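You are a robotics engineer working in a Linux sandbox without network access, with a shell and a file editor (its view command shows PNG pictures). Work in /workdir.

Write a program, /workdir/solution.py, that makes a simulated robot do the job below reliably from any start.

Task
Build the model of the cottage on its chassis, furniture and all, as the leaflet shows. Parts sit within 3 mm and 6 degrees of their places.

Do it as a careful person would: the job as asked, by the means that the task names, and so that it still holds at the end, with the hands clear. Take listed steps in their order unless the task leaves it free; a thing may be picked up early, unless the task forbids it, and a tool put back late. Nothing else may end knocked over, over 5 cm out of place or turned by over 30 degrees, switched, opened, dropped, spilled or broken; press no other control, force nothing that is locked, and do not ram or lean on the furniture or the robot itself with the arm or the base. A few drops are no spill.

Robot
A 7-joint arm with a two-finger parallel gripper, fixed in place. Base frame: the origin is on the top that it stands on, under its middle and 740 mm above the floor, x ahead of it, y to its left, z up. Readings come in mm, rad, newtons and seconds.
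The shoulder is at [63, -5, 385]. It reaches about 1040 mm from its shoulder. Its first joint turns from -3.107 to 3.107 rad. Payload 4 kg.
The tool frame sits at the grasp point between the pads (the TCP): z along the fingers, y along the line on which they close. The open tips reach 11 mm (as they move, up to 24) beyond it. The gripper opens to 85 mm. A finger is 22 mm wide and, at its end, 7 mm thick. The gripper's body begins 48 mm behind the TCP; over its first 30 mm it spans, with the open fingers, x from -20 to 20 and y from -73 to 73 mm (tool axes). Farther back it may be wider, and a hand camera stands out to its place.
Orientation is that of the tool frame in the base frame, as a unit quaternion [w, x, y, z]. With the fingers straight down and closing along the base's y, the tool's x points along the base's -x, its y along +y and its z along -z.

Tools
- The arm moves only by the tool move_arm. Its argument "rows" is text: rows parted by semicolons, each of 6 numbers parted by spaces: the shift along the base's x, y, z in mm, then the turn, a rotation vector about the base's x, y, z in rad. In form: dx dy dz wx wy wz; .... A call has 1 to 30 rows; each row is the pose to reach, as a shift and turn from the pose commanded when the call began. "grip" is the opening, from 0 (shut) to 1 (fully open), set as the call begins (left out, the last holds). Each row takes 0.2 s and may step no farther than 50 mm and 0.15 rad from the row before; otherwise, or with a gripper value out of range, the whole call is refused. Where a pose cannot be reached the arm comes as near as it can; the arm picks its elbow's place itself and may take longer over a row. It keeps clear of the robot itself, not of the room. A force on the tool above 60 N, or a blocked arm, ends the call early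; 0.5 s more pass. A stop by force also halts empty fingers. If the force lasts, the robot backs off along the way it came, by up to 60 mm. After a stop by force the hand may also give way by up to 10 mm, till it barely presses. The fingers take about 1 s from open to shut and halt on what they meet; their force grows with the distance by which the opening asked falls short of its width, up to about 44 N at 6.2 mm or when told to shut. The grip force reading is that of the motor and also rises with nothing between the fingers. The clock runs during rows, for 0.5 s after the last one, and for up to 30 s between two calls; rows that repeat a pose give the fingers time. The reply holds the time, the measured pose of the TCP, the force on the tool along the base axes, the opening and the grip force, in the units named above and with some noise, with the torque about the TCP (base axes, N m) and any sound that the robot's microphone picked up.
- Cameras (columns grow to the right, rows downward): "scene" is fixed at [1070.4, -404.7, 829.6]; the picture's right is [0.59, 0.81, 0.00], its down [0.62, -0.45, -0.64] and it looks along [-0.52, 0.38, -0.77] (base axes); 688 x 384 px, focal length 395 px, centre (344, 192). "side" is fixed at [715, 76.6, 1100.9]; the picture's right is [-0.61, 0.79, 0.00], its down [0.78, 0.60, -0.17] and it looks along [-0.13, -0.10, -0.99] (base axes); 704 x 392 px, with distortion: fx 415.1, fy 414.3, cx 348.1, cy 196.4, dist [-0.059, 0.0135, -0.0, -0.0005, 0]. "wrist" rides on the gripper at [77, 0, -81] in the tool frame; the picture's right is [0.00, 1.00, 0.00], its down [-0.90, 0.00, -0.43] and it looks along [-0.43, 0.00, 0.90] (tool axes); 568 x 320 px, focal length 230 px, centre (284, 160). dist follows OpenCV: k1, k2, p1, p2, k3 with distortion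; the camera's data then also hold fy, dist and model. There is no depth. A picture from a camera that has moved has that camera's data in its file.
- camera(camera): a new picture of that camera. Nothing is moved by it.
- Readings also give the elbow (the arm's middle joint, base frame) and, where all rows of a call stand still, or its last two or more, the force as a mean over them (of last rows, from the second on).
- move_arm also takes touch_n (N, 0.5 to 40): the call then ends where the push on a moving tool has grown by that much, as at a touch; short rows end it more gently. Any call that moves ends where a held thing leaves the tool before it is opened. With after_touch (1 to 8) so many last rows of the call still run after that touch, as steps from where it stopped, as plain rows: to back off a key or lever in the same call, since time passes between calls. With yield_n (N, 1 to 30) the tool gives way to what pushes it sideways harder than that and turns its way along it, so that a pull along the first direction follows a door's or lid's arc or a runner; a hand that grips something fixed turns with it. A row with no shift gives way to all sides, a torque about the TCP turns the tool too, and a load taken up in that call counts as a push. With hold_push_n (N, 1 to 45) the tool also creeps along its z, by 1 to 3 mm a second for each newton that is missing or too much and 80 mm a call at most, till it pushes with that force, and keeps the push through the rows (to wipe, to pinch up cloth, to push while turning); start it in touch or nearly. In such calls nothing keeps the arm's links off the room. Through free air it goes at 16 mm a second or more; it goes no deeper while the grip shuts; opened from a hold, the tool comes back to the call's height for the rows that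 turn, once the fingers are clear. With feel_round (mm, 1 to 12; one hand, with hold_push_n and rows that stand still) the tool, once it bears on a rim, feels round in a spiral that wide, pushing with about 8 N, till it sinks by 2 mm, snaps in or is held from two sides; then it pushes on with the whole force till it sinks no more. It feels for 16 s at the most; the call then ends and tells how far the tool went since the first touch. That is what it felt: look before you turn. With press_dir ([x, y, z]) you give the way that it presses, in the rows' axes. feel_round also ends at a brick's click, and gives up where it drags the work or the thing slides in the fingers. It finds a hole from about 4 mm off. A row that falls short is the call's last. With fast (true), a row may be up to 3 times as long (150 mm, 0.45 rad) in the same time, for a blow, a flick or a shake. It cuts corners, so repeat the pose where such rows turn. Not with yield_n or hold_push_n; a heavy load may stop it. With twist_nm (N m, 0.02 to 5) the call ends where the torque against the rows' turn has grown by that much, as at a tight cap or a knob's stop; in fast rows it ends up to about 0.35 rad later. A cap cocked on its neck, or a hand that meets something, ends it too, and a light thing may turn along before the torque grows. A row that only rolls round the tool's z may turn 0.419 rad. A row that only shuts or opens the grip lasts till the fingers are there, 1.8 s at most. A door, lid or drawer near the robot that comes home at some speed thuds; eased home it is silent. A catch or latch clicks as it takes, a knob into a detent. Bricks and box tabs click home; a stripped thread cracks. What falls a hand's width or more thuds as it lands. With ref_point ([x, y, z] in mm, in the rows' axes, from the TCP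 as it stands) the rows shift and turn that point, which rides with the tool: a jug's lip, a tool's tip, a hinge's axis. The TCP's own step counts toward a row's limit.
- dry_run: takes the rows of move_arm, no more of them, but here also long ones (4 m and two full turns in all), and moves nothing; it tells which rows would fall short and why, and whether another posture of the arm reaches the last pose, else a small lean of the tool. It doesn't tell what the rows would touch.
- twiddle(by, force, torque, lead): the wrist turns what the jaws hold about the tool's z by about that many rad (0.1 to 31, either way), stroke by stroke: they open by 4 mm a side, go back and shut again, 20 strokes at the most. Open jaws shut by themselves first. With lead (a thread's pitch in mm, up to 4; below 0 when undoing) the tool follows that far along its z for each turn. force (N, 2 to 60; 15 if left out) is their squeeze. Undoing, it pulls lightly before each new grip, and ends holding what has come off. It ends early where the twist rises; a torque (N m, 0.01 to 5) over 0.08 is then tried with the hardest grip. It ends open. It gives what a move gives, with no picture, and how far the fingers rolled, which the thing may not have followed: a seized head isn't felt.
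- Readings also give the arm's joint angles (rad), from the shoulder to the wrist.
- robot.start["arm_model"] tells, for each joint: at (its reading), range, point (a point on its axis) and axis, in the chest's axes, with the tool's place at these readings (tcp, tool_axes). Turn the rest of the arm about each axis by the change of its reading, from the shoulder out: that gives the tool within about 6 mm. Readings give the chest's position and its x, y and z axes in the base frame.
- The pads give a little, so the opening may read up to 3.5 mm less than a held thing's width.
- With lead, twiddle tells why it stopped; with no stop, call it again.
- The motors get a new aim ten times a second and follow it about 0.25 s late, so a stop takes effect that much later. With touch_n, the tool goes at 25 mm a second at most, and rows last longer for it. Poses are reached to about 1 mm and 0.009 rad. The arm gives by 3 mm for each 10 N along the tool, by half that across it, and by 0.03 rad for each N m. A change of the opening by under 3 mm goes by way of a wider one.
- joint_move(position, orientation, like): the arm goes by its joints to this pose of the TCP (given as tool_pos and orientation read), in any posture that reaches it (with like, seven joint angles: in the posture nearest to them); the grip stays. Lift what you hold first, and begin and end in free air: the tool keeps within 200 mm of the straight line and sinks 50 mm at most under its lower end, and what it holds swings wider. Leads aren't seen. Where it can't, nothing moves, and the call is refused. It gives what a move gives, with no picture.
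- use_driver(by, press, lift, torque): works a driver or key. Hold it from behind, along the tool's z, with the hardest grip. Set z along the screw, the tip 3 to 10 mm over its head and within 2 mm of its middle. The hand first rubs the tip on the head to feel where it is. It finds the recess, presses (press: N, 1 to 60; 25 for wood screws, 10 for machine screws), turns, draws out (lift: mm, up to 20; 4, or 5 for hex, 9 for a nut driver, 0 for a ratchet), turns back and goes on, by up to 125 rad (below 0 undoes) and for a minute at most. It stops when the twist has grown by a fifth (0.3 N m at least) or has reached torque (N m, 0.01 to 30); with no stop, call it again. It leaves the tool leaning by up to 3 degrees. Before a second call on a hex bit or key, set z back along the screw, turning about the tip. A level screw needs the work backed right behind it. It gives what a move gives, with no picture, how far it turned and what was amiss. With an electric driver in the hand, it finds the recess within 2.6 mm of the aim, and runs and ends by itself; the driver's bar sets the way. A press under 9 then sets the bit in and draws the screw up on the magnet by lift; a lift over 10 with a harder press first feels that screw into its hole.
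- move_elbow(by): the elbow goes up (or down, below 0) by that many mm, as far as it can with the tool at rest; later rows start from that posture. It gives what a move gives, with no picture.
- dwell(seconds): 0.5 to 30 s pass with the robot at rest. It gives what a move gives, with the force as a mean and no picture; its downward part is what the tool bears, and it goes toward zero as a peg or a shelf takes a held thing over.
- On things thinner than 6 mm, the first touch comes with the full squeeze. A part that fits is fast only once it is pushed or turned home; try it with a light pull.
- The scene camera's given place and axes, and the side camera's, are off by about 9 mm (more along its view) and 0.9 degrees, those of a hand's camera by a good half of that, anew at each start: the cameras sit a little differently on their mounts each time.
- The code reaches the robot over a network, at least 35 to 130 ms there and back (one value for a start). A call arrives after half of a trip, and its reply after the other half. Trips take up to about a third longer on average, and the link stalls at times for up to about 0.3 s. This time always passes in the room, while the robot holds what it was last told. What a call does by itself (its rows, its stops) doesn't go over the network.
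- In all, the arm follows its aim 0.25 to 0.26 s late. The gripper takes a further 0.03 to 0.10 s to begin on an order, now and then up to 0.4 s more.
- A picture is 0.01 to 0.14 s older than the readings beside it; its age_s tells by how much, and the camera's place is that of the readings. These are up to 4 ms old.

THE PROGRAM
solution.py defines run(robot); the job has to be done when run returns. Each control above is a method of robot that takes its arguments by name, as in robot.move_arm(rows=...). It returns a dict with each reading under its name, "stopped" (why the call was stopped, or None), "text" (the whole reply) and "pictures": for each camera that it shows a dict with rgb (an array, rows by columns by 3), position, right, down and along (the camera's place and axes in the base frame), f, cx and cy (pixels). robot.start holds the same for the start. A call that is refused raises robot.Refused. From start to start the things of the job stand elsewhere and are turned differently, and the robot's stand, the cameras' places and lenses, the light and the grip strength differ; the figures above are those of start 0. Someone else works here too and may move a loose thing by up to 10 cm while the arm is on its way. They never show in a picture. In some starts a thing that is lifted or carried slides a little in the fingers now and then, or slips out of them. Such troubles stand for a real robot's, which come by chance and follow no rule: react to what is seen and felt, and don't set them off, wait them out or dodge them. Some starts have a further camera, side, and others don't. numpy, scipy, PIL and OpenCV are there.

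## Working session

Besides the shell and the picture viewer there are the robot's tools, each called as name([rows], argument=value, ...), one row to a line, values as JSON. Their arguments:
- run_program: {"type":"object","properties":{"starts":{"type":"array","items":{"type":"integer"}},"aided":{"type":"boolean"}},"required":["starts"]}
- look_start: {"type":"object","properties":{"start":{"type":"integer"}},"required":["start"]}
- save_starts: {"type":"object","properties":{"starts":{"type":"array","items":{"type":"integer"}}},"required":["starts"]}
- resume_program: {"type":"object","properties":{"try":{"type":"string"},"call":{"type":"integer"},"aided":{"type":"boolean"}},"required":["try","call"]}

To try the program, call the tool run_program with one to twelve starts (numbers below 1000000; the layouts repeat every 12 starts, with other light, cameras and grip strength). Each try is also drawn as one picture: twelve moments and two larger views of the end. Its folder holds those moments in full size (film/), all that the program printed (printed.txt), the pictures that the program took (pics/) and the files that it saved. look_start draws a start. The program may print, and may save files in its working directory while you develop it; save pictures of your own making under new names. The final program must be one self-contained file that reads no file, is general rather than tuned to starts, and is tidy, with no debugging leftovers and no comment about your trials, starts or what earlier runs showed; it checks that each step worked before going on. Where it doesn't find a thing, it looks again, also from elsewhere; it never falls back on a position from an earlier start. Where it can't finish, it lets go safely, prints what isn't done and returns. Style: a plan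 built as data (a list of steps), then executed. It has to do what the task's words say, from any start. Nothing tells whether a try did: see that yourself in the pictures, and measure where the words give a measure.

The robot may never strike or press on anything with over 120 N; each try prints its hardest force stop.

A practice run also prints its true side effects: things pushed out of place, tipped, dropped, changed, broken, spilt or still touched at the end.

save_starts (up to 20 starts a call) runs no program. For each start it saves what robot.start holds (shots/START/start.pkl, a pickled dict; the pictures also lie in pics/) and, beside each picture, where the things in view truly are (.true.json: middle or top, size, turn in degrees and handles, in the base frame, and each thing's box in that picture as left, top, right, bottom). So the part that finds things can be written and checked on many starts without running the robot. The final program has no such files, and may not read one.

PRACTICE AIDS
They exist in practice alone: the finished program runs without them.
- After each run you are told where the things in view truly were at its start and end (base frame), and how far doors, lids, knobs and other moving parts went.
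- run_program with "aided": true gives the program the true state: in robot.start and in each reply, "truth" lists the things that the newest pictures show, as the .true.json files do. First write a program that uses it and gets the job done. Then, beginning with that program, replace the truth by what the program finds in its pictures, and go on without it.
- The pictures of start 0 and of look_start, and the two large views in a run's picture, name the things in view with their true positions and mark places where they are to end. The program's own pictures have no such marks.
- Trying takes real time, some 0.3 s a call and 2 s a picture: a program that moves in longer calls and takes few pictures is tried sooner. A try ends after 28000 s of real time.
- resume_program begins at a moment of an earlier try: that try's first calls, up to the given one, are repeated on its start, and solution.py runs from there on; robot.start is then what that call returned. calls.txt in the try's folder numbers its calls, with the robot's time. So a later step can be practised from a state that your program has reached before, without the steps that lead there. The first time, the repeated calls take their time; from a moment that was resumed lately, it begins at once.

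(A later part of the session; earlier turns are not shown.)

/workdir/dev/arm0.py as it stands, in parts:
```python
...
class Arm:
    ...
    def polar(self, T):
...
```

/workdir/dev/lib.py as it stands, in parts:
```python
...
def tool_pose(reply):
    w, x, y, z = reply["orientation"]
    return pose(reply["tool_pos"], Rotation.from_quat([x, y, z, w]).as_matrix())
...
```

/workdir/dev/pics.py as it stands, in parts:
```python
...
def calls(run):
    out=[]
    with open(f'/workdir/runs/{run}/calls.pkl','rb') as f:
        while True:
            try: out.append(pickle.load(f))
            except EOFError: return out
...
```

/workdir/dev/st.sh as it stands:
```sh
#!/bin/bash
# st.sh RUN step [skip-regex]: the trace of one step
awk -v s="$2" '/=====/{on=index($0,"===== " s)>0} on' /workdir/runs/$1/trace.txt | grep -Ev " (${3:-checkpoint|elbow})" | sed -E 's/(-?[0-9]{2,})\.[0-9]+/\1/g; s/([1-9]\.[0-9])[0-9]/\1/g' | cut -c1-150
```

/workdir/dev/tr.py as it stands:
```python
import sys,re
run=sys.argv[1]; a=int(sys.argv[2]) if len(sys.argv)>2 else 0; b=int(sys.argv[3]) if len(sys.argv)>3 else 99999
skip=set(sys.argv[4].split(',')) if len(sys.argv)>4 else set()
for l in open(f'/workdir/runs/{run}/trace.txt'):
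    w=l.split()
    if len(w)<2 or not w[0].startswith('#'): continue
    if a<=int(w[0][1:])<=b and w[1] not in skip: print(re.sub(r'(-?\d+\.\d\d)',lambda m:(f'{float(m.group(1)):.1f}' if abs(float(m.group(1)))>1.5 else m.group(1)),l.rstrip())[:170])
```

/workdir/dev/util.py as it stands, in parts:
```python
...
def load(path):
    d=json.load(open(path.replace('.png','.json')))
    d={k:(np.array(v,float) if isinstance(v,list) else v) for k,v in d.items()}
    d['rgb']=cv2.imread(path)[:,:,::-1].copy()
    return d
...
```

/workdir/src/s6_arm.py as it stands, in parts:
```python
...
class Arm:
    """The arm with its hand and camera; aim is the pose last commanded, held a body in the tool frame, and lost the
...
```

```bash
cd /workdir; cat runs/024_start180/trace.txt | cut -c1-250; head -c 2500 runs/024_start180/calls.txt; echo; python dev/tr.py 024_start184 840 900 checkpoint,sight,slide | head -50
```

```text
#2 hint 0.48 [462.63 -130.88 0.00] 135.41
#2 elbow -191.79
#6 confirm [0.91]
#6 elbow -174.74
#8 SHORT ['out of reach, approached as far as the arm can: row 7 (row 7: joint 6, 7 at its end (1 is at the shoulder); short by 9.0 mm and 0.105 rad)']
#9 SHORT ['out of reach, approached as far as the arm can: row 1 (row 1: joint 6, 7 at its end (1 is at the shoulder); short by 13.0 mm and 0.0 rad)']
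#9 END 18 18.10 7.85
1 1.2 s move_arm
2 1.3 s camera
3 8.5 s move_elbow
4 10.9 s move_arm
5 12.1 s joint_move
6 12.1 s camera
7 15.2 s move_elbow
8 17.4 s move_arm
9 18.1 s move_arm

#855 fallen 40 0.20 0.39 [352.3 43.1 37.8] 6
#861 best 0.02 0.27 [369.0 68.6 52.1] 9
#861 fallen 140 0.15 0.28 [477.8 45.1 33.5] 9
#861 best 0.02 0.27 [369.0 68.6 52.1] 9
#873 fallen 140 0.51 0.28 [473.1 409.0 22.5] 6
#873 best 0.02 0.27 [369.0 68.6 52.1] 15
#873 elbow -118.7
#888 fallen 140 0.03 0.45 [400.9 -278.3 40.7] 6
#892 elbow 143.8
#896 best 0.06 0.34 [403.0 -288.7 39.3] 24
```

```bash
cd /workdir; cat src/s5b_fallen.py; sed -n '/def follow_slide/,/^def [a-z]/p' src/s5_search.py; df -h /workdir /tmp | tail -2; nproc
```

```text
# ---------------------------------------------------------------- finding a part that may lie any way up

LOOSE = (5, 5, 5, 8, 8, 8)
QUARTER_TURNS = Rotation.create_group("O").as_matrix()


def products(v, twice=1):
    """The six products of the components of vectors; with twice=2, as they count in a quadratic form."""
    return np.float32(np.concatenate([v * v, twice * v * np.roll(v, 1, -1)], -1))


class DeepCanvas(Canvas):
    """A view as evidence for a shape that may lie on the other bodies, or in front of them."""

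    def __init__(self, view, shape, others):
        super().__init__(view, shape)
        rays, faces = view.all_rays(), np.zeros(self.free.shape, np.float32)
        self.depth = np.full(self.free.shape, 1e4, np.float32)
        for n, body in enumerate(others):
            mask = np.ones_like(self.free)
            view.blot(mask, body)
            at = np.nonzero(mask == 0)
            depth, face = body.shape.cast(body.local(view.eye), rays[at] @ body.pose[:3, :3])
            faces[at] = np.where(depth < self.depth[at], 1000 * n + face + 1, faces[at])
            self.depth[at] = np.minimum(depth, self.depth[at])
        self.foreseen = cv2.morphologyEx(faces, cv2.MORPH_GRADIENT, np.ones((3, 3), np.uint8)) > 0

    def shows(self, points):
        ahead = np.linalg.norm(points - self.view.eye, axis=1) < lookup(self.depth, self.view.pixels(points)) + 3
        return super().shows(points) * ahead

    def new_edges(self, blur):
        """For each pixel a quadratic form of a direction, 1 along an edge and -1 across it, and a weight; edges count
        where no other body explains them, and most beside the shape's paints."""
        normals, strength = self.view.edge_planes()
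        painted = cv2.dilate(cv2.blur(-self.layers[..., -1], (3, 3)), np.ones((7, 7), np.uint8))
        strength *= ~self.foreseen * np.interp(painted, (-0.9, 0), (0.3, 1))
        weight = np.float32(self.free * np.where(self.foreseen, 0.3, 1))[..., None]
        forms = (products(np.cross(self.view.all_rays(), normals)) - products(normals)) * np.float32(strength)[..., None]
        return cv2.GaussianBlur(np.dstack([forms * weight, weight]), (0, 0), blur)


class EdgeField:
    """A block of space in cells, each with how well the views agree on an edge through it, for any direction."""

    def __init__(self, canvases, shape, others, spot, reach):
        self.shape, self.cell = shape, 1.5 + shape.radius / 45
        self.origin = np.r_[spot[:2] - reach, -2 * self.cell]
        count, levels = int(2 * reach / self.cell), int((180 + shape.radius / 4) / self.cell)
        self.places = np.float32(np.indices((levels, count, count))[::-1].transpose(1, 2, 3, 0) * self.cell + self.origin)
        total = np.zeros((levels, count, count, 7), np.float32)
        for canvas in canvases:
            view = canvas.view
            edges = canvas.new_edges(max(0.4 * self.cell * view.focal / np.linalg.norm(view.eye - spot * (1, 1, 0)), 0.6))
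            for layer, places in zip(total[:int((view.eye[2] - 60) / self.cell)], self.places):
                found, depth = [view.warp(image, pose(places[0, 0]), self.cell, (count, count)) for image in (edges, canvas.depth)]
                layer += found * (np.linalg.norm(places - np.float32(view.eye), axis=-1) < depth + 3)[..., None]
        self.forms = total[..., :6] / (total[..., 6:] + 0.8) * (total[..., 6:] / 2 - 0.4).clip(0, 1)
        self.forms[-1] = self.forms[:, [0, -1]] = self.forms[:, :, [0, -1]] = 0
        self.room = np.min([self.places[..., 2], *[body.distance(self.places.reshape(-1, 3)).reshape(total.shape[:3])
                                                   for body in others]], axis=0)
        self.forms[self.room < -self.cell] = (-0.5, -0.5, -0.5, 0, 0, 0)
        outer = np.flatnonzero(shape.distance(shape.points) > -0.1)
        picks = outer[np.linspace(0, len(outer) - 1, 70).astype(int)]
        self.points, self.tangents = np.float32(shape.points[picks] - shape.middle), np.float32(shape.tangents[picks])

    def along(self, points, tangents):
        """The mean evidence for sets of points with edges through them in these directions."""
        cells = ((points - np.float32(self.origin)) / np.float32(self.cell) + np.float32(0.5)).astype(np.int32)
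        index = np.ravel_multi_index(np.moveaxis(cells, -1, 0)[::-1], self.room.shape, mode="clip")
        return np.einsum("...k,...k", self.forms.reshape(-1, 6).take(index, 0), products(tangents, 2)).mean(-1)

    def rate(self, middles, turns, every=1):
        turns = np.ascontiguousarray(turns.swapaxes(-1, -2), np.float32)
        return self.along(np.float32(middles)[..., None, :] + self.points[::every] @ turns, self.tangents[::every] @ turns)

    def lines(self, count):
        """Points and directions of the clearest edges that run through free space."""
        strength = np.linalg.norm(self.forms, axis=-1) * (self.room > 2) * (self.room < min(2 * self.shape.radius, 85))
        peaks = np.r_[0, np.flatnonzero(strength >= ndimage.maximum_filter(strength, 5).clip(1e-6))]
        points = self.places.reshape(-1, 3)[peaks[np.argsort(-strength.ravel()[peaks])[:25 * count]]]
        k = np.arange(900) + 0.5
        ways = np.c_[np.sqrt(1 - (k / 900) ** 2)[:, None] * np.c_[np.cos(2.4 * k), np.sin(2.4 * k)], k / 900]
        steps = np.float32(np.linspace(-1, 1, 11)[:, None] * (3 + self.shape.radius / 3) * ways[:, None])
        scores = np.array([self.along(point + steps, ways[:, None]) for point in points])
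        best, found = scores.max(1), []
        for _ in range(min(count, len(points))):
            point, way = points[best.argmax()], ways[scores[best.argmax()].argmax()]
            found.append((point, way))
            best[np.linalg.norm(np.cross(points - point, way), axis=1) < 1.5 * self.cell] -= 0.08
            best[np.linalg.norm(points - point, axis=1) < self.shape.radius] -= 0.02
            best[(points == point).all(1)] = -np.inf
        return found

    def guesses(self):
        """Middles and turns that lay one of the shape's edges on one of the clearest lines, the best for each line."""
        def onto(way):
            return Rotation.align_vectors([way], [(0, 0, 1)])[0].as_matrix()
        rolls = np.array([about("z", roll) @ about("x", over) for roll in range(0, 360, 10) for over in (0, 180)])
        rolled = np.array([rolls @ onto(tangent).T for tangent in self.tangents]).reshape(-1, 3, 3)
        anchors = np.einsum("nij,nj->ni", rolled, self.points.repeat(len(rolls), 0))
        for point, way in self.lines(80):
            middles, turns = point - anchors @ onto(way).T, onto(way) @ rolled
            better = np.argsort(-self.rate(middles, turns, 3))[:300]
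            best = better[np.argsort(-self.rate(middles[better], turns[better]))[:4]]
            yield from zip(middles[best], turns[best])

    def climb(self, guesses):
        """Improve the guesses by small trial steps; gives scores with poses, the best first, without doubles."""
        middles, turns = map(np.array, zip(*guesses))
        each, chance = np.arange(len(middles)), np.random.default_rng(0)
        for size in np.geomspace(2, 0.3, 14) * self.cell:
            steps = chance.normal(size=(30, 6)) * size * (np.arange(30) > 0)[:, None] * (chance.random((30, 6)) < 0.4)
            middles = middles[:, None] + steps[:, :3] @ turns.swapaxes(1, 2)
            turns = turns[:, None] @ Rotation.from_rotvec(1.5 * steps[:, 3:] / self.shape.radius).as_matrix()
            scores = self.rate(middles, turns)
            best = scores.argmax(1)
            middles, turns = middles[each, best], turns[each, best]
        new = np.ones(len(middles), bool)
        for k in np.argsort(-scores.max(1)):
            if new[k]:
                yield scores[k].max(), pose(middles[k], turns[k]) @ pose(-self.shape.middle)
                new &= (np.abs(middles - middles[k]) + 35 * np.abs(turns - turns[k]).sum(2)).max(1) > 5


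def vacant(body, others, slack):
    """Whether a body would neither cut into anything there nor take up the space of another."""
    inner = apply(body.pose, body.shape.inner)
    return room([body], others) > -slack and all((other.distance(inner) < -1).mean() < slack / 25 for other in others)


def borne(body, others, slack):
    """Whether what a body touches lies all round its middle."""
    contacts = [body.cloud[body.cloud[:, 2] < slack]]
    for other in others:
        if body.clearance(other) < slack:
            contacts += [body.cloud[other.distance(body.cloud) < slack], other.cloud[body.distance(other.cloud) < slack]]
    levers = (np.vstack(contacts) - body.middle) @ np.array([about("z", yaw)[0] for yaw in range(0, 360, 30)]).T
    return levers.max(0, initial=-np.inf).min() > -2 * slack


def search_fallen(views, shape, spot, reach, others, hints=()):
    """The best matches for a shape within reach of a spot or at the hinted poses; if nothing bears it, that is doubted."""
    if len(views) < 2:
        return []
    canvases = [DeepCanvas(view, shape, others) for view in views]
    space = EdgeField(canvases, shape, others, spot, reach + shape.radius)

    def settled(guesses, count):
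        rough, finds = [], []
        for score, T in space.climb(guesses):
            body = Body(shape, T)
            if len(rough) < 70 and vacant(body, others, 7):
                near = best_views(canvases, body, 4, 5)
                paints, shown = agreement(near, body)
                rough.append((3 * score + paints + min(shown, 2) + 0.4 * borne(body, others, 7), near, body))
        for _, near, body in sorted(rough, key=lambda item: -item[0])[:count]:
            find = settle(near, body, others, LOOSE, 1.8)
            if vacant(Body(shape, find.pose), others, 3.5):
                finds.append(replace(find, doubt=0 if borne(Body(shape, find.pose), others, 3.5) else 0.15))
        return sorted(finds, key=lambda find: -find.score)

    finds = settled(space.guesses(), 12)
    for body in [Body(shape, T) for T in hints]:
        find = settle(best_views(canvases, body, 4, 5), body, others, (1, 1, 2, 2, 2, 2), 1.8)
        finds += [find] * bool(vacant(Body(shape, find.pose), others, 3.5))
    finds.sort(key=lambda find: -find.score)
    for find in finds[:1]:
        shifts = np.vstack([np.zeros(3), 8 * np.eye(3), -8 * np.eye(3)])
        finds += settled([(middle, find.pose[:3, :3] @ turn) for turn in QUARTER_TURNS
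                          for middle in apply(find.pose, shape.middle + shifts)], 16)
    for find in sorted(finds, key=lambda find: -find.score)[:1]:
        near = best_views(canvases, Body(shape, find.pose), 4, 5)
        for axis, centre in itertools.product("xyz", (pose(shape.middle), pose(shape.middle + (0, 0, TAB / 2)))):
            twin = settle(near, Body(shape, find.pose @ centre @ pose(rot=about(axis, 180)) @ inverse(centre)), others, LOOSE, 1.8)
            finds += [replace(twin, doubt=find.doubt)] * bool(vacant(Body(shape, twin.pose), others, 3.5))
    return sorted(finds, key=lambda find: -find.score)


def laid_flat(views, body, others):
    """A fitted pose set right on the table or another level surface, if the body all but lies there with a whole face."""
    normals = ConvexHull(body.cloud).equations[:, :3]
    down = normals[normals[:, 2].argmin()]
    T = pose(body.middle, Rotation.align_vectors([(0, 0, -1)], [down])[0].as_matrix()) @ shifted(body.pose, -body.middle)
    level = ground(body.middle + lattice(4, 8), others).max()
    laid = Body(body.shape, raised(T, level - Body(body.shape, T).bounds[0][2]))
    if down[2] > -0.99 or abs(laid.middle[2] - body.middle[2]) > 2.5 or room([laid], others) < -1.5:
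        return body.pose
    return fit(views, laid, others, frame=pose(laid.middle), radii=(2.5, 1.5)).pose
def follow_slide(view, part):
    """The pose of a held part if the hand's view shows that it has slid or turned between the pads, else None."""
    tool, canvas = view.carrier, Canvas(view, part.shape)
    down = unit(-tool[2, :3] * (1, 0, 1))

    def rated(drop, slack, radii):
        found = fit([view], Body(part.shape, tool @ pose(drop * down) @ inverse(tool) @ part.pose), (), slack, tool, radii)
        body = Body(part.shape, found.pose)
        edges = find_edges(view, body, 1.5)
        error, rates, _ = misfit(view, edges, body.pose, tool)
        telling = (rates[:, :3] @ down) ** 2
        telling /= telling.sum() + 2 * telling.max(initial=1e-9)
        return found.share + hits(error, edges) @ telling + agreement([canvas], body)[0], body

    def moved(body, mm, degrees):
        return body.middle[2] < part.middle[2] - mm or gap(body.pose, part.pose)[1] > degrees

    fits = [rated(0, (0.3, 0.5, 0.3, 0.3, 0.3, 0.3), (2, 1.5)), rated(0, (3, 0.5, 5, 0.3, 5, 0.3), (12, 6, 3, 1.5)),
            *[rated(drop, (1, 0.5, 2, 0.3, 4, 0.3), (5, 2.5, 1.5)) for drop in range(0, 21, 4)]]
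    best, slid = max(fits, key=lambda item: item[0])
    unmoved = max((score for score, body in fits if not moved(body, 2.5, 4)), default=0)
    trace("slide", unmoved, best, slid.middle - part.middle, gap(slid.pose, part.pose)[1], "true", truth_off(part, np.eye(4)))  # dev
    return slid.pose if best > unmoved + 0.2 and moved(slid, 3.5, 5.5) else None


def match_print(view, poses, shifts):
/dev/vda        252G  2.4G   79G   3% /
/dev/vda        252G  2.4G   79G   3% /
2
```

```bash
cd /workdir; ls -la runs/024_start180; grep -n "SHORT\|wrist\|elbow" runs/024_start184/trace.txt | tail -60 | cut -c1-220 | head -24; echo; grep -h "SHORT" runs/02[0-4]_*/trace.txt | sed -E 's/^#[0-9]+ //; s/[0-9.]+/N/g' | cut -c1-160 | sort | uniq -c | sort -rn | head; grep -l "SHORT" runs/02[2-4]_*/trace.txt
```

```text
total 4924
drwxr-xr-x  2 agent agent    4096 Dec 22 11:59 .
drwxr-xr-x 88 agent agent    4096 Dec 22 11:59 ..
-rw-r--r--  1 agent agent 3538586 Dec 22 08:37 calls.pkl
-rw-r--r--  1 agent agent     161 Jan  1  1970 calls.txt
-rw-r--r--  1 agent agent 1355300 Jan  1  1970 film.png
-rw-r--r--  1 agent agent     224 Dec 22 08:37 printed.txt
-rw-r--r--  1 agent agent  123455 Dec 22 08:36 solution.py
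-rw-r--r--  1 agent agent     418 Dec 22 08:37 trace.txt
340:#964 elbow -223.80
341:#966 SHORT ['out of reach, approached as far as the arm can: row 1 (row 1: joint 1 at its end (1 is at the shoulder); short by 20.0 mm and 0.087 rad)']
345:#968 elbow -210.57
346:#970 SHORT ['out of reach, approached as far as the arm can: row 1 (row 1: joint 1 at its end (1 is at the shoulder); short by 16.0 mm and 0.052 rad)']
350:#972 elbow -197.26
351:#974 SHORT ['out of reach, approached as far as the arm can: row 1 (row 1: joint 1 at its end (1 is at the shoulder); short by 19.0 mm and 0.122 rad)']
357:#975 elbow -197.26
359:#979 elbow -224.18
361:#983 elbow -145.14
362:#989 elbow -111.80
363:#993 elbow -117.76
364:#1001 elbow -203.05
365:#1007 elbow -144.20
366:#1011 elbow -184.00
369:#1016 elbow -159.87
372:#1025 elbow -166.97
373:#1027 SHORT ['out of reach, approached as far as the arm can: row 14 (row 14: joint 1 at its end (1 is at the shoulder); short by 17.0 mm and 0.052 rad)']
375:#1027 elbow -270.49
376:#1029 SHORT ['out of reach, approached as far as the arm can: row 1 (row 1: joint 1 at its end (1 is at the shoulder); short by 9.0 mm and 0.017 rad)']
378:#1029 elbow -265.26
379:#1031 SHORT ['out of reach, approached as far as the arm can: row 1 (row 1: joint 1 at its end (1 is at the shoulder); short by 7.0 mm and 0.017 rad)']
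381:#1031 elbow -262.46
382:#1033 SHORT ['out of reach, approached as far as the arm can: row 2 (row 2: joint 1 at its end (1 is at the shoulder); short by 19.0 mm and 0.07 rad)']
384:#1033 elbow -259.96

    107 SHORT chest axes: [[N, N, N], [N, N, N], [N, N, N]]
     27 SHORT ['out of reach, approached as far as the arm can: row N (row N: joint N at its end (N is at the shoulder); short by N mm and N rad)']
      4 SHORT stopped in row N: the arm was blocked (upper arm on something outside); the commanded pose is now the measured one
      2 SHORT ['out of reach, approached as far as the arm can: row N (row N: joint N, N at its end (N is at the shoulder); short by N mm and N rad)']
      1 SHORT stopped in row N: the held thing left the tool; the commanded pose is now the measured one
      1 SHORT chest axes: [[N, N, N], [-N, N, N], [N, N, N]]
runs/023_start176/trace.txt
runs/023_start177/trace.txt
runs/023_start178/trace.txt
runs/024_start180/trace.txt
runs/024_start184/trace.txt
```

```bash
cd /workdir; cat dev/lib.py | head -60; cat dev/g14.py; ls shots | tr '\n' ' '; find runs -name calls.pkl | xargs ls -la | awk '{print $5,$9}' | tail -20
```

```text
import os; os.environ["OPENBLAS_NUM_THREADS"]="1"
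import sys,os,glob,pickle,time; sys.path.insert(0,'/workdir/dev')
for _f in sorted(glob.glob('/workdir/src/s*.py')): exec(compile(open(_f).read(),_f,'exec'))
from util import save, up, mosaic
np.set_printoptions(suppress=True,linewidth=200,precision=2)
def tool_pose(reply):
    w, x, y, z = reply["orientation"]
    return pose(reply["tool_pos"], Rotation.from_quat([x, y, z, w]).as_matrix())
def rgb(v): return (np.clip(v.light,0,1)**(1/2.2)*255+.5).astype(np.uint8)
def campose(p):
    u,_,vt=np.linalg.svd(np.array([p['right'],p['down'],p['along']]).T); return pose(p['position'],u@vt)
def trace(*a): pass
def wview(p,lens,pos,grip):
    c=pose(pos,campose(p)[:3,:3]@MOUNT[:3,:3].T); return View(p,lens,c,Body(fingers(round(grip)),c))
def survey_log(k):
    L=pickle.load(open(glob.glob(f'/workdir/runs/0[01][09]_start{k}/log.pkl')[0],'rb'))
    lens=Lens(MOUNT.copy()); V=[wview(l,lens,l['tool_pos'],l['grip']) for l in L[1:]]
    return L,None,V
def draw(v,bodies,K=2,crop=None,col=(255,0,255),size=None):
    im=rgb(v); lo=np.zeros(2,int)
    if crop is not None:
        c=v.pixels(apply(crop.pose,crop.shape.corners)); lo=np.clip(c.min(0)-8,0,v.size-12).astype(int); hi=np.clip(c.max(0)+8,lo+12,v.size).astype(int)
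        im=im[lo[1]:hi[1],lo[0]:hi[0]]
        if size: K=size/(hi-lo).max()
    im=up(im,K)
    for b in bodies:
        P=apply(b.pose,b.shape.points); vis=~b.hides(v.eye,P)
        for u in (v.pixels(P[vis])-lo)*K:
            if np.abs(u).max()<5000: cv2.circle(im,tuple(u.astype(int)),1 if K>=2 else 0,col,-1)
    return im
KINDS={'bed':BED,'kitchen':KITCHEN,'sofa':SOFA,'window':WINDOW,'steps':STAIR,'chimney':CHIMNEY,'porch roof':PORCH_ROOF,'main roof':MAIN_ROOF}
def holder_body(name,T):
    return Body(joined(HOLDERS[name][0],*[Body(s.kind.shape,flat(*s.slot)) for s in PLAN if s.holder==name]),T)
def truth_poses(truth):
    out={}; posts=[]
    for t in truth:
        T=flat(t['centre'][0],t['centre'][1],0,t['yaw']); n=t['name']
        if n=='porch post': posts.append(T)
        elif n=='notched wall': out['rack']=T@flat(0,-30)
        elif n=='model chassis': out['chassis']=T@flat(-15,8.5)
        elif n.split()[-1] in ('bed','kitchen','sofa','window'): out[n.split()[-1]]=T
        elif n=='main roof': out[n]=T
    if len(posts)==4: out['post stand']=pose(np.mean([p[:3,3] for p in posts],0),posts[0][:3,:3])
    return out
SHAPES={**{k:v.shape for k,v in KINDS.items()},'chassis':CHASSIS,'rack':holder_body('rack',np.eye(4)).shape,'post stand':holder_body('post stand',np.eye(4)).shape,'leaflet':LEAFLET}
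def truth_off(*a): return 0
exec(open('/workdir/dev/g10.py').read().split("if __na"+"me__")[0])
for run in sys.argv[1:]:
    R=Run(run); cks=ckpts(run); tab=table_of(R); out=[]; t0=time.time()
    for step in PLAN:
        if not step.holder: continue
        ck=[c for c in cks if c['step']==step.name][0]
        th=things_of({'things':{k:v[:2] for k,v in ck['things'].items()}}); part=th[step.holder].rider(step.name); del th[step.holder].riders[step.name]
        c=maker(R,th,step.name,tab)(part).plan(); tips=(c.hold.tool@pose((0,0,tip_reach(c.hold.width))))[2,3]
        out.append(f'{step.name[:4]} {tips:.0f} {lean_of(c.hold.grasp(part)):.0f}{"" if c.to=="place" else " R"}')
    print(run[-3:],'|'.join(out),round(time.time()-t0))
0 1 10 11 12 13 14 15 16 17 18 19 2 20 21 22 23 24 25 26 27 28 29 3 30 31 4 5 6 7 8 9 34438059 runs/014_start141/calls.pkl
21781610 runs/015_start144/calls.pkl
15199430 runs/015_start149/calls.pkl
20230886 runs/016_start149/calls.pkl
11813135 runs/017_start151/calls.pkl
11813157 runs/017_start152/calls.pkl
11823604 runs/017_start154/calls.pkl
24166051 runs/018_start151/calls.pkl
35937557 runs/018_start152/calls.pkl
40873016 runs/020_start164/calls.pkl
5789331 runs/022_start0/calls.pkl
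3538586 runs/024_start180/calls.pkl
```

```bash
cd /workdir; cat > /tmp/a.py <<'E'
exec(open('/workdir/dev/lib.py').read())
f=open('/workdir/runs/024_start180/calls.pkl','rb')
class R: pass
first=True
while True:
    try: n,kw,r=pickle.load(f)
    except EOFError: break
    if first:
        R.start=r; arm=Arm(R); first=False; print(r['arm_model'])
    if 'joint angles' in r:
        print(n,{k:(v if k!='rows' else len(v.split(';'))) for k,v in kw.items() if k not in('position','orientation','like')},np.array(r['joint angles']),arm.polar(tool_pose(r)),r['elbow'], r['text'].split('\n')[-1][:200] if n=='move_elbow' else '')
E
python /tmp/a.py; python dev/tr.py 024_start184 900 1130 checkpoint,sight,slide | grep -v "SHORT" | cut -c1-100 | head -70; grep -h "SHORT" runs/023_*/trace.txt | cut -c1-200
```

```text
{'at': [-0.69255, 0.78767, -1.25245, 1.53781, 0.75765, 1.37008, 2.51397], 'range': [[-3.05433, 3.05433], [-2.19911, 2.19911], [-3.05433, 3.05433], [0.03491, 2.53073], [-3.05433, 3.05433], [-2.04204, 2.04204], [-3.05433, 3.05433]], 'point': [[60.0, 0.0, -128.3], [56.6, -4.1, 0.0], [167.3, -104.2, 148.4], [280.0, -195.2, 301.2], [443.5, -71.1, 264.1], [527.5, -10.1, 243.1], [527.6, -9.9, 75.6]], 'axis': [[0.0, 0.0, 1.0], [0.6385, 0.7697, 0.0], [-0.5455, 0.4525, -0.7054], [-0.3158, 0.6687, 0.6731], [-0.7939, -0.5747, 0.1984], [-0.5864, 0.81, -0.0005], [-0.0011, -0.0002, 1.0]], 'slides': [False, False, False, False, False, False, False], 'tcp': [527.7, -9.9, -66.4], 'tool_axes': [[-1.0, 0.0009, -0.0011], [0.0009, 1.0, 0.0002], [0.0011, 0.0002, -1.0]]}
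start {} [-0.69  0.79 -1.25  1.54  0.76  1.37  2.51] [  -1.19  467.08  318.4     0.     -0.   -178.92] [281.5, -196.1, 688.2] 
move_arm {'rows': 3} [-0.69  0.79 -1.25  1.53  0.76  1.37  2.52] [  -1.18  466.98  320.1     0.     -0.   -178.94] [277.6, -196.3, 688.1] 
move_elbow {'by': 300} [-0.38  0.51 -0.55  1.55  0.28  1.16  2.91] [  -1.15  466.98  319.8     0.     -0.   -178.96] [248.1, -83.0, 753.4] chest axes: [[1.0, 0.0, 0.0], [0.0, 1.0, 0.0], [0.0, 0.0, 1.0]]
move_arm {'rows': 9} [-1.35  0.41 -1.26  1.93  0.44  1.11  3.06] [ -23.31  334.05  327.3     0.     -0.   -156.69] [85.8, -162.6, 772.9] 
joint_move {} [-1.4   0.51 -1.4   1.94  0.55  1.17  2.93] [ -23.14  333.86  325.3     0.      0.   -156.86] [81.7, -199.3, 758.1] 
move_elbow {'by': 300} [-1.35  0.41 -1.26  1.94  0.44  1.11  3.05] [ -23.08  333.7   325.1     0.      0.   -156.92] [87.9, -159.8, 771.2] chest axes: [[1.0, 0.0, 0.0], [0.0, 1.0, 0.0], [0.0, 0.0, 1.0]]
move_arm {'rows': 18} [-1.05  1.45 -2.11  1.82  1.29  2.05  3.06] [ -23.05  400.47  283.4     0.      0.   -111.31] [257.0, -372.9, 440.1] 
move_arm {'rows': 3} [-1.05  1.4  -2.13  1.8   1.25  2.06  3.06] [ -22.42  395.1   307.5    -0.01   -0.01 -112.04] [252.2, -364.6, 463.6] 
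#906 elbow -128.9
#910 fallen 140 0.21 0.55 [491.9 67.6 22.6] 6
#910 elbow -107.5
#917 elbow 107.0
#921 best 0.17 0.51 [493.0 50.3 22.9] 33
#934 fallen 140 0.45 0.65 [484.6 437.2 2.9] 6
#940 best 0.29 0.40 [500.9 399.5 34.1] 42
#943 elbow 133.6
#950 TROUBLE the arm was held up on its way
#950 FALLEN [62.5 -265.2 255.5]
#952 elbow -130.6
#956 elbow -123.7
#960 elbow -138.6
#962 TROUBLE the arm was held up on its way
#962 FALLEN [478.3 339.2 236.7]
#964 elbow -223.8
#966 TROUBLE the arm was held up on its way
#966 FALLEN [483.0 334.5 277.8]
#968 elbow -210.6
#970 TROUBLE the arm was held up on its way
#970 FALLEN [485.6 329.4 317.3]
#972 elbow -197.3
#974 TROUBLE the arm was held up on its way
#974 GIVEN UP long wall
#974 ===== railing 2302.3 761.0
#974 plan 0.00 0.00 6 0.00 [0.00 0.00 15.0] place 1.00
#975 elbow -197.3
#979 elbow -224.2
#983 elbow -145.1
#989 elbow -111.8
#993 elbow -117.8
#1001 elbow -203.1
#1007 elbow -144.2
#1011 elbow -184.0
#1015 locate rack 0.42 0.87 0.78 [416.6 52.1 0.00] 94.0 10
#1015 plan 0.00 0.00 6 0.00 [0.00 0.00 15.0] place 1.00
#1016 elbow -159.9
#1024 grip [-0.54 0.41 -0.10 0.09 -0.24 0.12] 5.5 6
#1025 elbow -167.0
#1027 TROUBLE the arm was held up on its way
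#1027 elbow -270.5
#1029 TROUBLE the arm was held up on its way
#1029 elbow -265.3
#1031 TROUBLE the arm was held up on its way
#1031 elbow -262.5
#1033 TROUBLE the arm was held up on its way
#1033 elbow -260.0
#1035 TROUBLE the arm was held up on its way
#1035 elbow -260.7
#1037 TROUBLE the arm was held up on its way
#1037 elbow -260.8
#1039 TROUBLE the arm was held up on its way
#1039 elbow -260.5
#1041 TROUBLE the arm was held up on its way
#1041 elbow -258.8
#1043 TROUBLE the arm was held up on its way
#1043 elbow -259.8
#1045 TROUBLE the arm was held up on its way
#1045 elbow -257.9
#1050 put [-2.3 5.7 37.5 -0.15 -0.45 0.67] False
#1051 TROUBLE something is in the way on the table
#1051 elbow -257.2
#1053 TROUBLE the arm was held up on its way
#1053 elbow -254.2
#1055 TROUBLE the arm was held up on its way
#1055 elbow -255.3
#1057 TROUBLE the arm was held up on its way
#1057 elbow -254.6
#1059 TROUBLE the arm was held up on its way
#1059 elbow -253.3
#180 SHORT stopped in row 22: the arm was blocked (upper arm on something outside); the commanded pose is now the measured one
#546 SHORT stopped in row 24: the arm was blocked (upper arm on something outside); the commanded pose is now the measured one
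#424 SHORT stopped in row 1: the held thing left the tool; the commanded pose is now the measured one
```

```bash
cd /workdir; dev/st.sh 024_start182 "post 1" | head -40; echo; dev/st.sh 024_start190 window | head -70; cat dev/g10.py | head -40
```

```text
#293 ===== post 1 588 92
#293 plan 5.0 5.0 10 0.00 [0.00 0.00 15] place 1.0
#296 sight post stand 0.84 185 0.00 [-0.37 0.05 0.00 0.00 0.00 -0.03]
#300 grip [0.03 0.31 -0.09 -0.05 0.02 -0.20] 10 10
#303 INJECTED 4
#303 TROUBLE it slipped from the fingers
#303 FALLEN [357 189 188]
#319 fallen 40 0.05 0.61 [381 199 12] 6
#325 best 0.05 0.61 [382 198 12] 9
#325 fallen 140 0.05 0.61 [382 198 12] 9
#325 best 0.05 0.61 [382 198 12] 9
#338 fallen 140 0.39 0.49 [532 -150 52] 6
#344 best 0.40 0.50 [524 -158 51] 18
#344 FOUND [531 -150 51] 83 [0.00 0.00 0.00 0.00 -0.00 0.00] true [-157 319 -4.6 -19 0.00]
#344 TROUBLE there is no way to take hold of it
#438 ===== post 1 931 238
#438 FALLEN [537 -18 230]
#453 fallen 40 0.18 0.56 [509 -114 57] 6
#459 best 0.25 0.48 [506 -120 69] 9
#459 fallen 140 0.21 0.46 [391 -107 76] 9
#466 best 0.57 0.86 [347 205 45] 12
#466 FOUND [347 205 45] 8.0 [-0.00 0.00 0.00 -0.00 -0.00 -0.00] true [0.80 0.30 1.4 -1.5 8.0]
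#466 plan 3.1 5.0 10 0.00 [0.00 0.00 15] place 1.0
#469 sight post 1 0.75 56 0.00 [-0.08 -0.58 0.00 0.28 -0.03 2.0]
#473 grip [0.41 -0.02 0.38 0.18 0.03 0.09] 10 10
#476 slide 1.4 1.4 [-0.21 0.56 -0.12] 0.54 true [1.1 -0.30 1.3 -0.90 1.0]
#476 sight chassis 0.74 373 0.00 [-0.07 0.41 0.00 0.00 0.00 0.02]
#479 INJECTED 1
#479 TROUBLE it slipped from the fingers
#479 FALLEN [296 -31 133]
#495 fallen 40 0.58 0.88 [243 -18 4.1] 6
#499 best 0.63 0.84 [243 -19 3.8] 8
#499 FOUND [243 -19 3.9] 90 [0.00 -0.91 -0.29 0.28 0.14 -7.0] true [0.30 1.3 1.1 -0.20 90]
#499 shove True [237 -23 36] 25 [-15 -12 0.00]
#505 pressed [-0.29 -0.10 -0.23] True
#506 dragged [-14 -11 -0.13] [2.9 0.60 6.5] None
#507 FALLEN [224 -43 52]
#523 fallen 40 0.57 0.89 [233 -25 4.3] 6
#540 best 0.64 0.84 [233 -26 4.4] 9
#540 FOUND [233 -25 4.4] 89 [-0.15 -0.67 0.07 -0.13 -0.02 0.10] true [0.60 -0.10 0.60 -0.40 90]

#410 ===== window 868 239
#410 plan 0.00 0.00 23 0.00 [0.00 0.00 15] place 1.0
#413 sight window 0.68 98 0.00 [-0.54 -0.27 0.00 0.00 0.00 0.38]
#417 grip [0.05 -0.49 0.11 -0.00 -0.11 -0.05] 23 23
#420 INJECTED 9
#420 TROUBLE it slipped from the fingers
#420 FALLEN [347 -373 181]
#436 fallen 40 0.45 0.14 [327 -458 31] 6
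#436 best 0 0 [347 -373 162] 6
#436 fallen 140 0.34 0.35 [274 -506 12] 6
#442 best 0.37 0.24 [261 -512 12] 9
#455 fallen 140 0.36 0.23 [337 -166 32] 6
#455 best 0.37 0.24 [261 -512 12] 15
#468 fallen 140 0.47 0.31 [319 -475 33] 6
#474 best 0.39 0.36 [313 -319 103] 24
#489 fallen 140 0.39 0.65 [72 -587 22] 6
#489 best 0.43 0.67 [72 -586 23] 30
#489 FOUND [72 -586 23] 107 [0.00 0.00 0.00 -0.00 -0.00 -0.00] true [158 306 29 0.60 0.00]
#489 plan 14 30 51 0.00 [0.00 0.00 15] table 0.00
#492 sight window 0.27 97 0.00 [2.9 2.0 -5.1 -0.29 2.1 0.68]
#492 best 0 0 [72 -586 23] 0
#492 best 0 0 [72 -586 23] 0
#507 fallen 140 0.44 0.39 [325 -471 29] 6
#513 best 0.46 0.32 [313 -473 31] 9
#526 fallen 140 0.42 0.60 [322 -463 26] 6
#526 best 0.46 0.32 [313 -473 31] 15
#536 fallen 140 0.38 0.53 [53 -973 35] 5
#536 best 0.46 0.32 [313 -473 31] 20
#543 fallen 140 0.66 0.64 [267 -885 22] 3
#546 best 0.54 0.60 [267 -883 24] 24
#546 FOUND [269 -881 26] 136 [0.00 0.00 0.00 0.00 -0.00 -0.00] true [-38 600 26 0.20 0.00]
#546 plan 47 0.00 37 0.00 [0.00 0.00 15] table 0.00
#551 sight window 0.24 80 0.00 [3.4 0.05 -0.32 0.05 0.58 0.62]
#555 sight window 0.30 63 0.00 [7.3 6.6 -6.7 0.24 2.8 3.0]
#571 fallen 40 0.56 0.60 [264 -885 21] 3
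#574 best 0.50 0.42 [285 -925 27] 4
#574 fallen 140 0.43 0.49 [245 -1041 32] 4
#574 best 0.50 0.42 [285 -925 27] 4
#588 fallen 140 0.33 0.36 [238 -510 17] 6
#594 best 0.50 0.42 [285 -925 27] 13
#604 fallen 140 0.12 0.71 [375 -993 22] 2
#604 best 0.11 0.69 [356 -991 23] 15
#604 FOUND [287 -914 34] 134 [-0.00 0.00 0.00 0.00 0.00 -0.00] true [-56 633 19 -4.6 0.00]
#604 plan 44 0.00 51 0.00 [0.00 0.00 15] table 0.00
#612 sight window 0.06 61 0.00 [-0.09 2.3 -2.3 0.00 0.21 0.21]
#619 sight window 0.25 86 0.00 [3.1 -0.11 0.12 -0.00 -0.51 -0.49]
#633 fallen 40 0.15 0.32 [306 -928 56] 3
#633 best 0.60 0.66 [281 -937 27] 3
#633 FOUND [281 -937 27] 31 [0.00 -0.00 0.00 0.00 -0.00 -0.00] true [-50 656 25 -11 0.00]
#633 plan 58 0.00 51 0.00 [0.00 0.00 15] table 0.00
#641 sight window 0.31 85 0.00 [-1.9 3.7 2.1 0.31 2.3 -3.8]
#643 wrist [-1.5 1.2 -0.49 0.92 -1.8 -0.26 1.1]
#648 wrist [-1.0 0.16 -0.02 1.8 0.00 0.47 -1.5]
#653 sight window 0.28 60 0.00 [0.50 0.91 0.59 0.08 0.60 -0.98]
#666 fallen 40 0.66 0.60 [287 -986 23] 2
#666 best 0.04 0.65 [262 -1013 21] 2
#666 fallen 140 0.21 0.65 [114 -1005 26] 2
#666 best 0.27 0.64 [94 -1010 23] 2
#666 FOUND [96 -1009 24] 28 [0.00 0.00 0.00 -0.00 0.00 0.00] true [134 728 28 12 0.00]
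#666 TROUBLE it does not stay where it is seen
#666 TROUBLE there is no way to take hold of it
#666 ===== window 1634 763
#666 FALLEN [305 -797 144]
#671 best 0 0 [96 -1009 24] 1
#671 best 0 0 [96 -1009 24] 1
#682 fallen 140 0.48 0.76 [-36 -601 45] 5
#682 best 0.42 0.61 [-35 -587 21] 6
#682 FOUND [-36 -588 22] 120 [0.00 -0.00 0.00 0.00 0.00 -0.00] true [267 307 30 -4.0 0.00]
#682 TROUBLE there is no way to take hold of it
#682 GIVEN UP window
exec(open('/workdir/dev/f2.py').read())
class Rb:
    def __init__(s,start): s.start=start
def ckpts(run):
    out=[]; f=open(f'/workdir/runs/{run}/resume.pkl','rb')
    while True:
        try: out.append(pickle.load(f))
        except EOFError: return out
def table_of(R):
    ck=ckpts(R.name)[0]; th=things_of({'things':{k:v[:2] for k,v in ck['things'].items()}})
    V=[R.view(n) for n in R.cams if R.nleaf<n<=ck['n']]
    for v in V: v.cover(th['leaflet'].whole())
    kit=[b for k,t in th.items() if k not in('robot','leaflet') for b in t.pieces()]
    return Table(Area(R.H,(-650,700),(-450,220)),V,kit,th['robot'].pieces()+th['leaflet'].pieces())
def maker(R,th,name,tab):
    step=STEP[name]; others=[b for t in th.values() for b in t.pieces()]
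    arm=Arm(Rb(R.L[0][2])); arm.out_of_bounds=[Body(BEHIND_BENCH,R.H)]
    goals=[Body(step.kind.shape,G) for G in twins(th['chassis'].pose@flat(*step.place),step.kind.symmetry)]
    slot=th[step.holder].pose@flat(*step.slot) if step.holder else None
    return lambda part,misses=():Planner(arm,step.kind,part,goals,others,tab,misses)
def play(mk,part,F):
    t0=time.time(); Fi=inverse(F); out=[]
    for _ in range(6):
        P=mk(part); c=P.plan()
        if c:
            out.append(f'w{c.hold.width:.0f} {lean_of(c.hold.grasp(part)):.0f}>{lean_of(c.goal@c.hold.tool):.0f} '+(f'stop z{c.goal[2,2]:.0f}' +c.to if c.to!='place' else 'GOAL')+f' {time.time()-t0:.0f}s')
            if c.to=='place': break
            part=Body(part.shape,c.goal); continue
        out.append(f'none {time.time()-t0:.0f}s'); d=P.shove()
        if d is None: out.append('NO SHOVE'); break
        out.append(f'{"draw" if d.bearing else "push"} {(Fi[:3,:3]@d.shift).round()} lean {lean_of(d.start):.0f} at {apply(Fi,d.start[:3,3]+d.start[:3,2]*tip_reach(0)).round()} {time.time()-t0:.0f}s')
        part=Body(part.shape,shifted(part.pose,d.shift))
    return ' | '.join(out)
if __name__=='__main__':
  for run,n in eval(sys.argv[1]):
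    c=case(run,n); R=c['R']; part=Body(c['shape'],c['found'].pose); F=c['th']['rack'].pose
    print(run,n,c['name'],apply(inverse(F),part.middle).round(),play(maker(R,c['th'],c['name'],table_of(R)),part,F),flush=True)
```

```bash
cd /workdir; dev/st.sh 024_start189 window | head -60; echo; dev/st.sh 024_start184 "notched wall" | head -50;
```

```text
#413 ===== window 800 124
#413 plan 0.00 0.00 23 0.00 [0.00 0.00 15] place 1.0
#416 sight window 0.80 95 0.00 [0.43 0.11 0.00 0.00 0.00 0.35]
#420 grip [0.28 -0.29 -0.29 -0.03 0.16 -0.04] 23 23
#423 INJECTED 11
#423 TROUBLE it slipped from the fingers
#423 FALLEN [312 -368 180]
#439 fallen 40 0.28 0.35 [270 -362 79] 6
#445 best 0.49 0.49 [284 -383 31] 9
#445 fallen 140 0.41 0.65 [396 -283 11] 9
#453 best 0.41 0.62 [394 -283 12] 12
#453 FOUND [284 -383 31] 100 [-0.00 0.00 0.00 -0.00 0.00 0.00] true [-106 53 21 -0.10 0.00]
#453 TROUBLE there is no way to take hold of it
#453 ===== window 903 303
#453 FALLEN [406 -277 127]
#472 fallen 40 0.40 0.34 [243 -364 95] 6
#480 best 0.43 0.36 [229 -373 87] 9
#480 fallen 140 0.53 0.84 [395 -283 11] 9
#486 best 0.52 0.45 [396 -283 20] 12
#499 fallen 140 0.60 0.64 [426 -759 117] 6
#513 best 0.52 0.45 [396 -283 20] 21
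#529 fallen 140 0.45 0.73 [395 -283 10] 6
#536 best 0.52 0.45 [396 -283 20] 30
#549 fallen 140 0.22 0.51 [108 -270 10] 5
#549 best 0.52 0.45 [396 -283 20] 35
#561 fallen 140 -0.07 0.41 [67 -587 29] 6
#568 best 0.52 0.45 [396 -283 20] 44
#581 fallen 140 0.21 0.35 [381 -663 27] 6
#587 best 0.52 0.45 [396 -283 20] 53
#600 fallen 140 0.20 0.86 [395 -283 10] 6
#606 best 0.52 0.45 [396 -283 20] 62
#618 fallen 140 0.30 0.44 [397 -285 24] 6
#618 best 0.52 0.45 [396 -283 20] 68
#618 best 0.52 0.45 [396 -283 20] 68
#618 FOUND [229 -373 87] 88 [0.00 0.00 0.00 -0.00 0.00 0.00] true [-51 43 -34 -0.90 0.00]
#618 plan 15 0.00 51 0.00 [0.00 0.00 15] table 0.00
#623 sight window 0.25 66 0.00 [0.62 0.13 -2.4 -0.39 1.3 -0.02]
#625 sight window 0.24 51 0.00 [-1.5 -0.45 -0.51 -0.08 0.28 -0.01]
#640 fallen 40 0.61 0.46 [221 -439 73] 6
#648 best 0.65 0.48 [209 -440 77] 9
#648 FOUND [209 -440 77] 100 [-0.00 0.00 0.00 0.00 0.00 0.00] true [-31 110 -24 -3.9 0.00]
#648 TROUBLE there is no way to take hold of it
#648 GIVEN UP window

#218 ===== notched wall 445 54
#218 plan 0.00 0.00 6 0.00 [0.00 0.00 15] place 1.0
#221 sight rack 0.67 331 0.00 [-0.31 -0.00 0.00 0.00 0.00 -0.06]
#225 grip [0.01 0.50 0.10 0.08 0.08 0.16] 6.2 6
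#228 INJECTED 6
#228 TROUBLE it slipped from the fingers
#228 FALLEN [380 187 136]
#244 fallen 40 0.36 0.88 [378 126 57] 6
#250 best 0.34 0.86 [378 126 57] 9
#250 FOUND [378 126 57] 0.21 [-0.04 0.31 -0.28 0.20 0.06 0.03] true [-0.40 -0.70 0.70 0.20 0.00]
#250 plan 0.00 0.00 6 0.00 [0.00 0.00 15] place 1.0
#255 sight notched wall 0.67 86 0.00 [0.09 -0.00 0.00 0.00 -0.00 0.07]
#259 grip [-0.49 0.21 -0.10 0.08 0.08 0.16] 6.0 6
#262 slide 1.4 1.4 [0.16 -0.65 0.48] 0.15 true [0.20 -0.20 0.70 0.30 0.00]
#262 sight chassis 0.80 299 0.00 [-0.24 -0.36 0.00 0.00 0.00 0.01]
#265 slide 1.4 1.4 [0.14 -0.58 0.25] 0.30 true [-0.00 -0.20 0.40 0.30 0.00]
#265 sight chassis 0.75 291 0.00 [-0.17 -0.04 0.00 0.00 0.00 0.02]
#268 down [0.21 -0.18 -0.40 -0.08 0.00 -0.28] True
#269 push [0.18 -0.38 -0.33 0.01 0.08 -0.28] 
#273 sight chassis 0.77 479 0.00 [0.18 -0.10 0.00 0.00 0.00 -0.03]
#275 sits [0.84 0.69 0.69 0.59 0.52] 240 [-0.05 0.01 0.35 0.14 0.06 0.01] True 2 true [0.10 -0.20 0.00 0.20 0.00]
```

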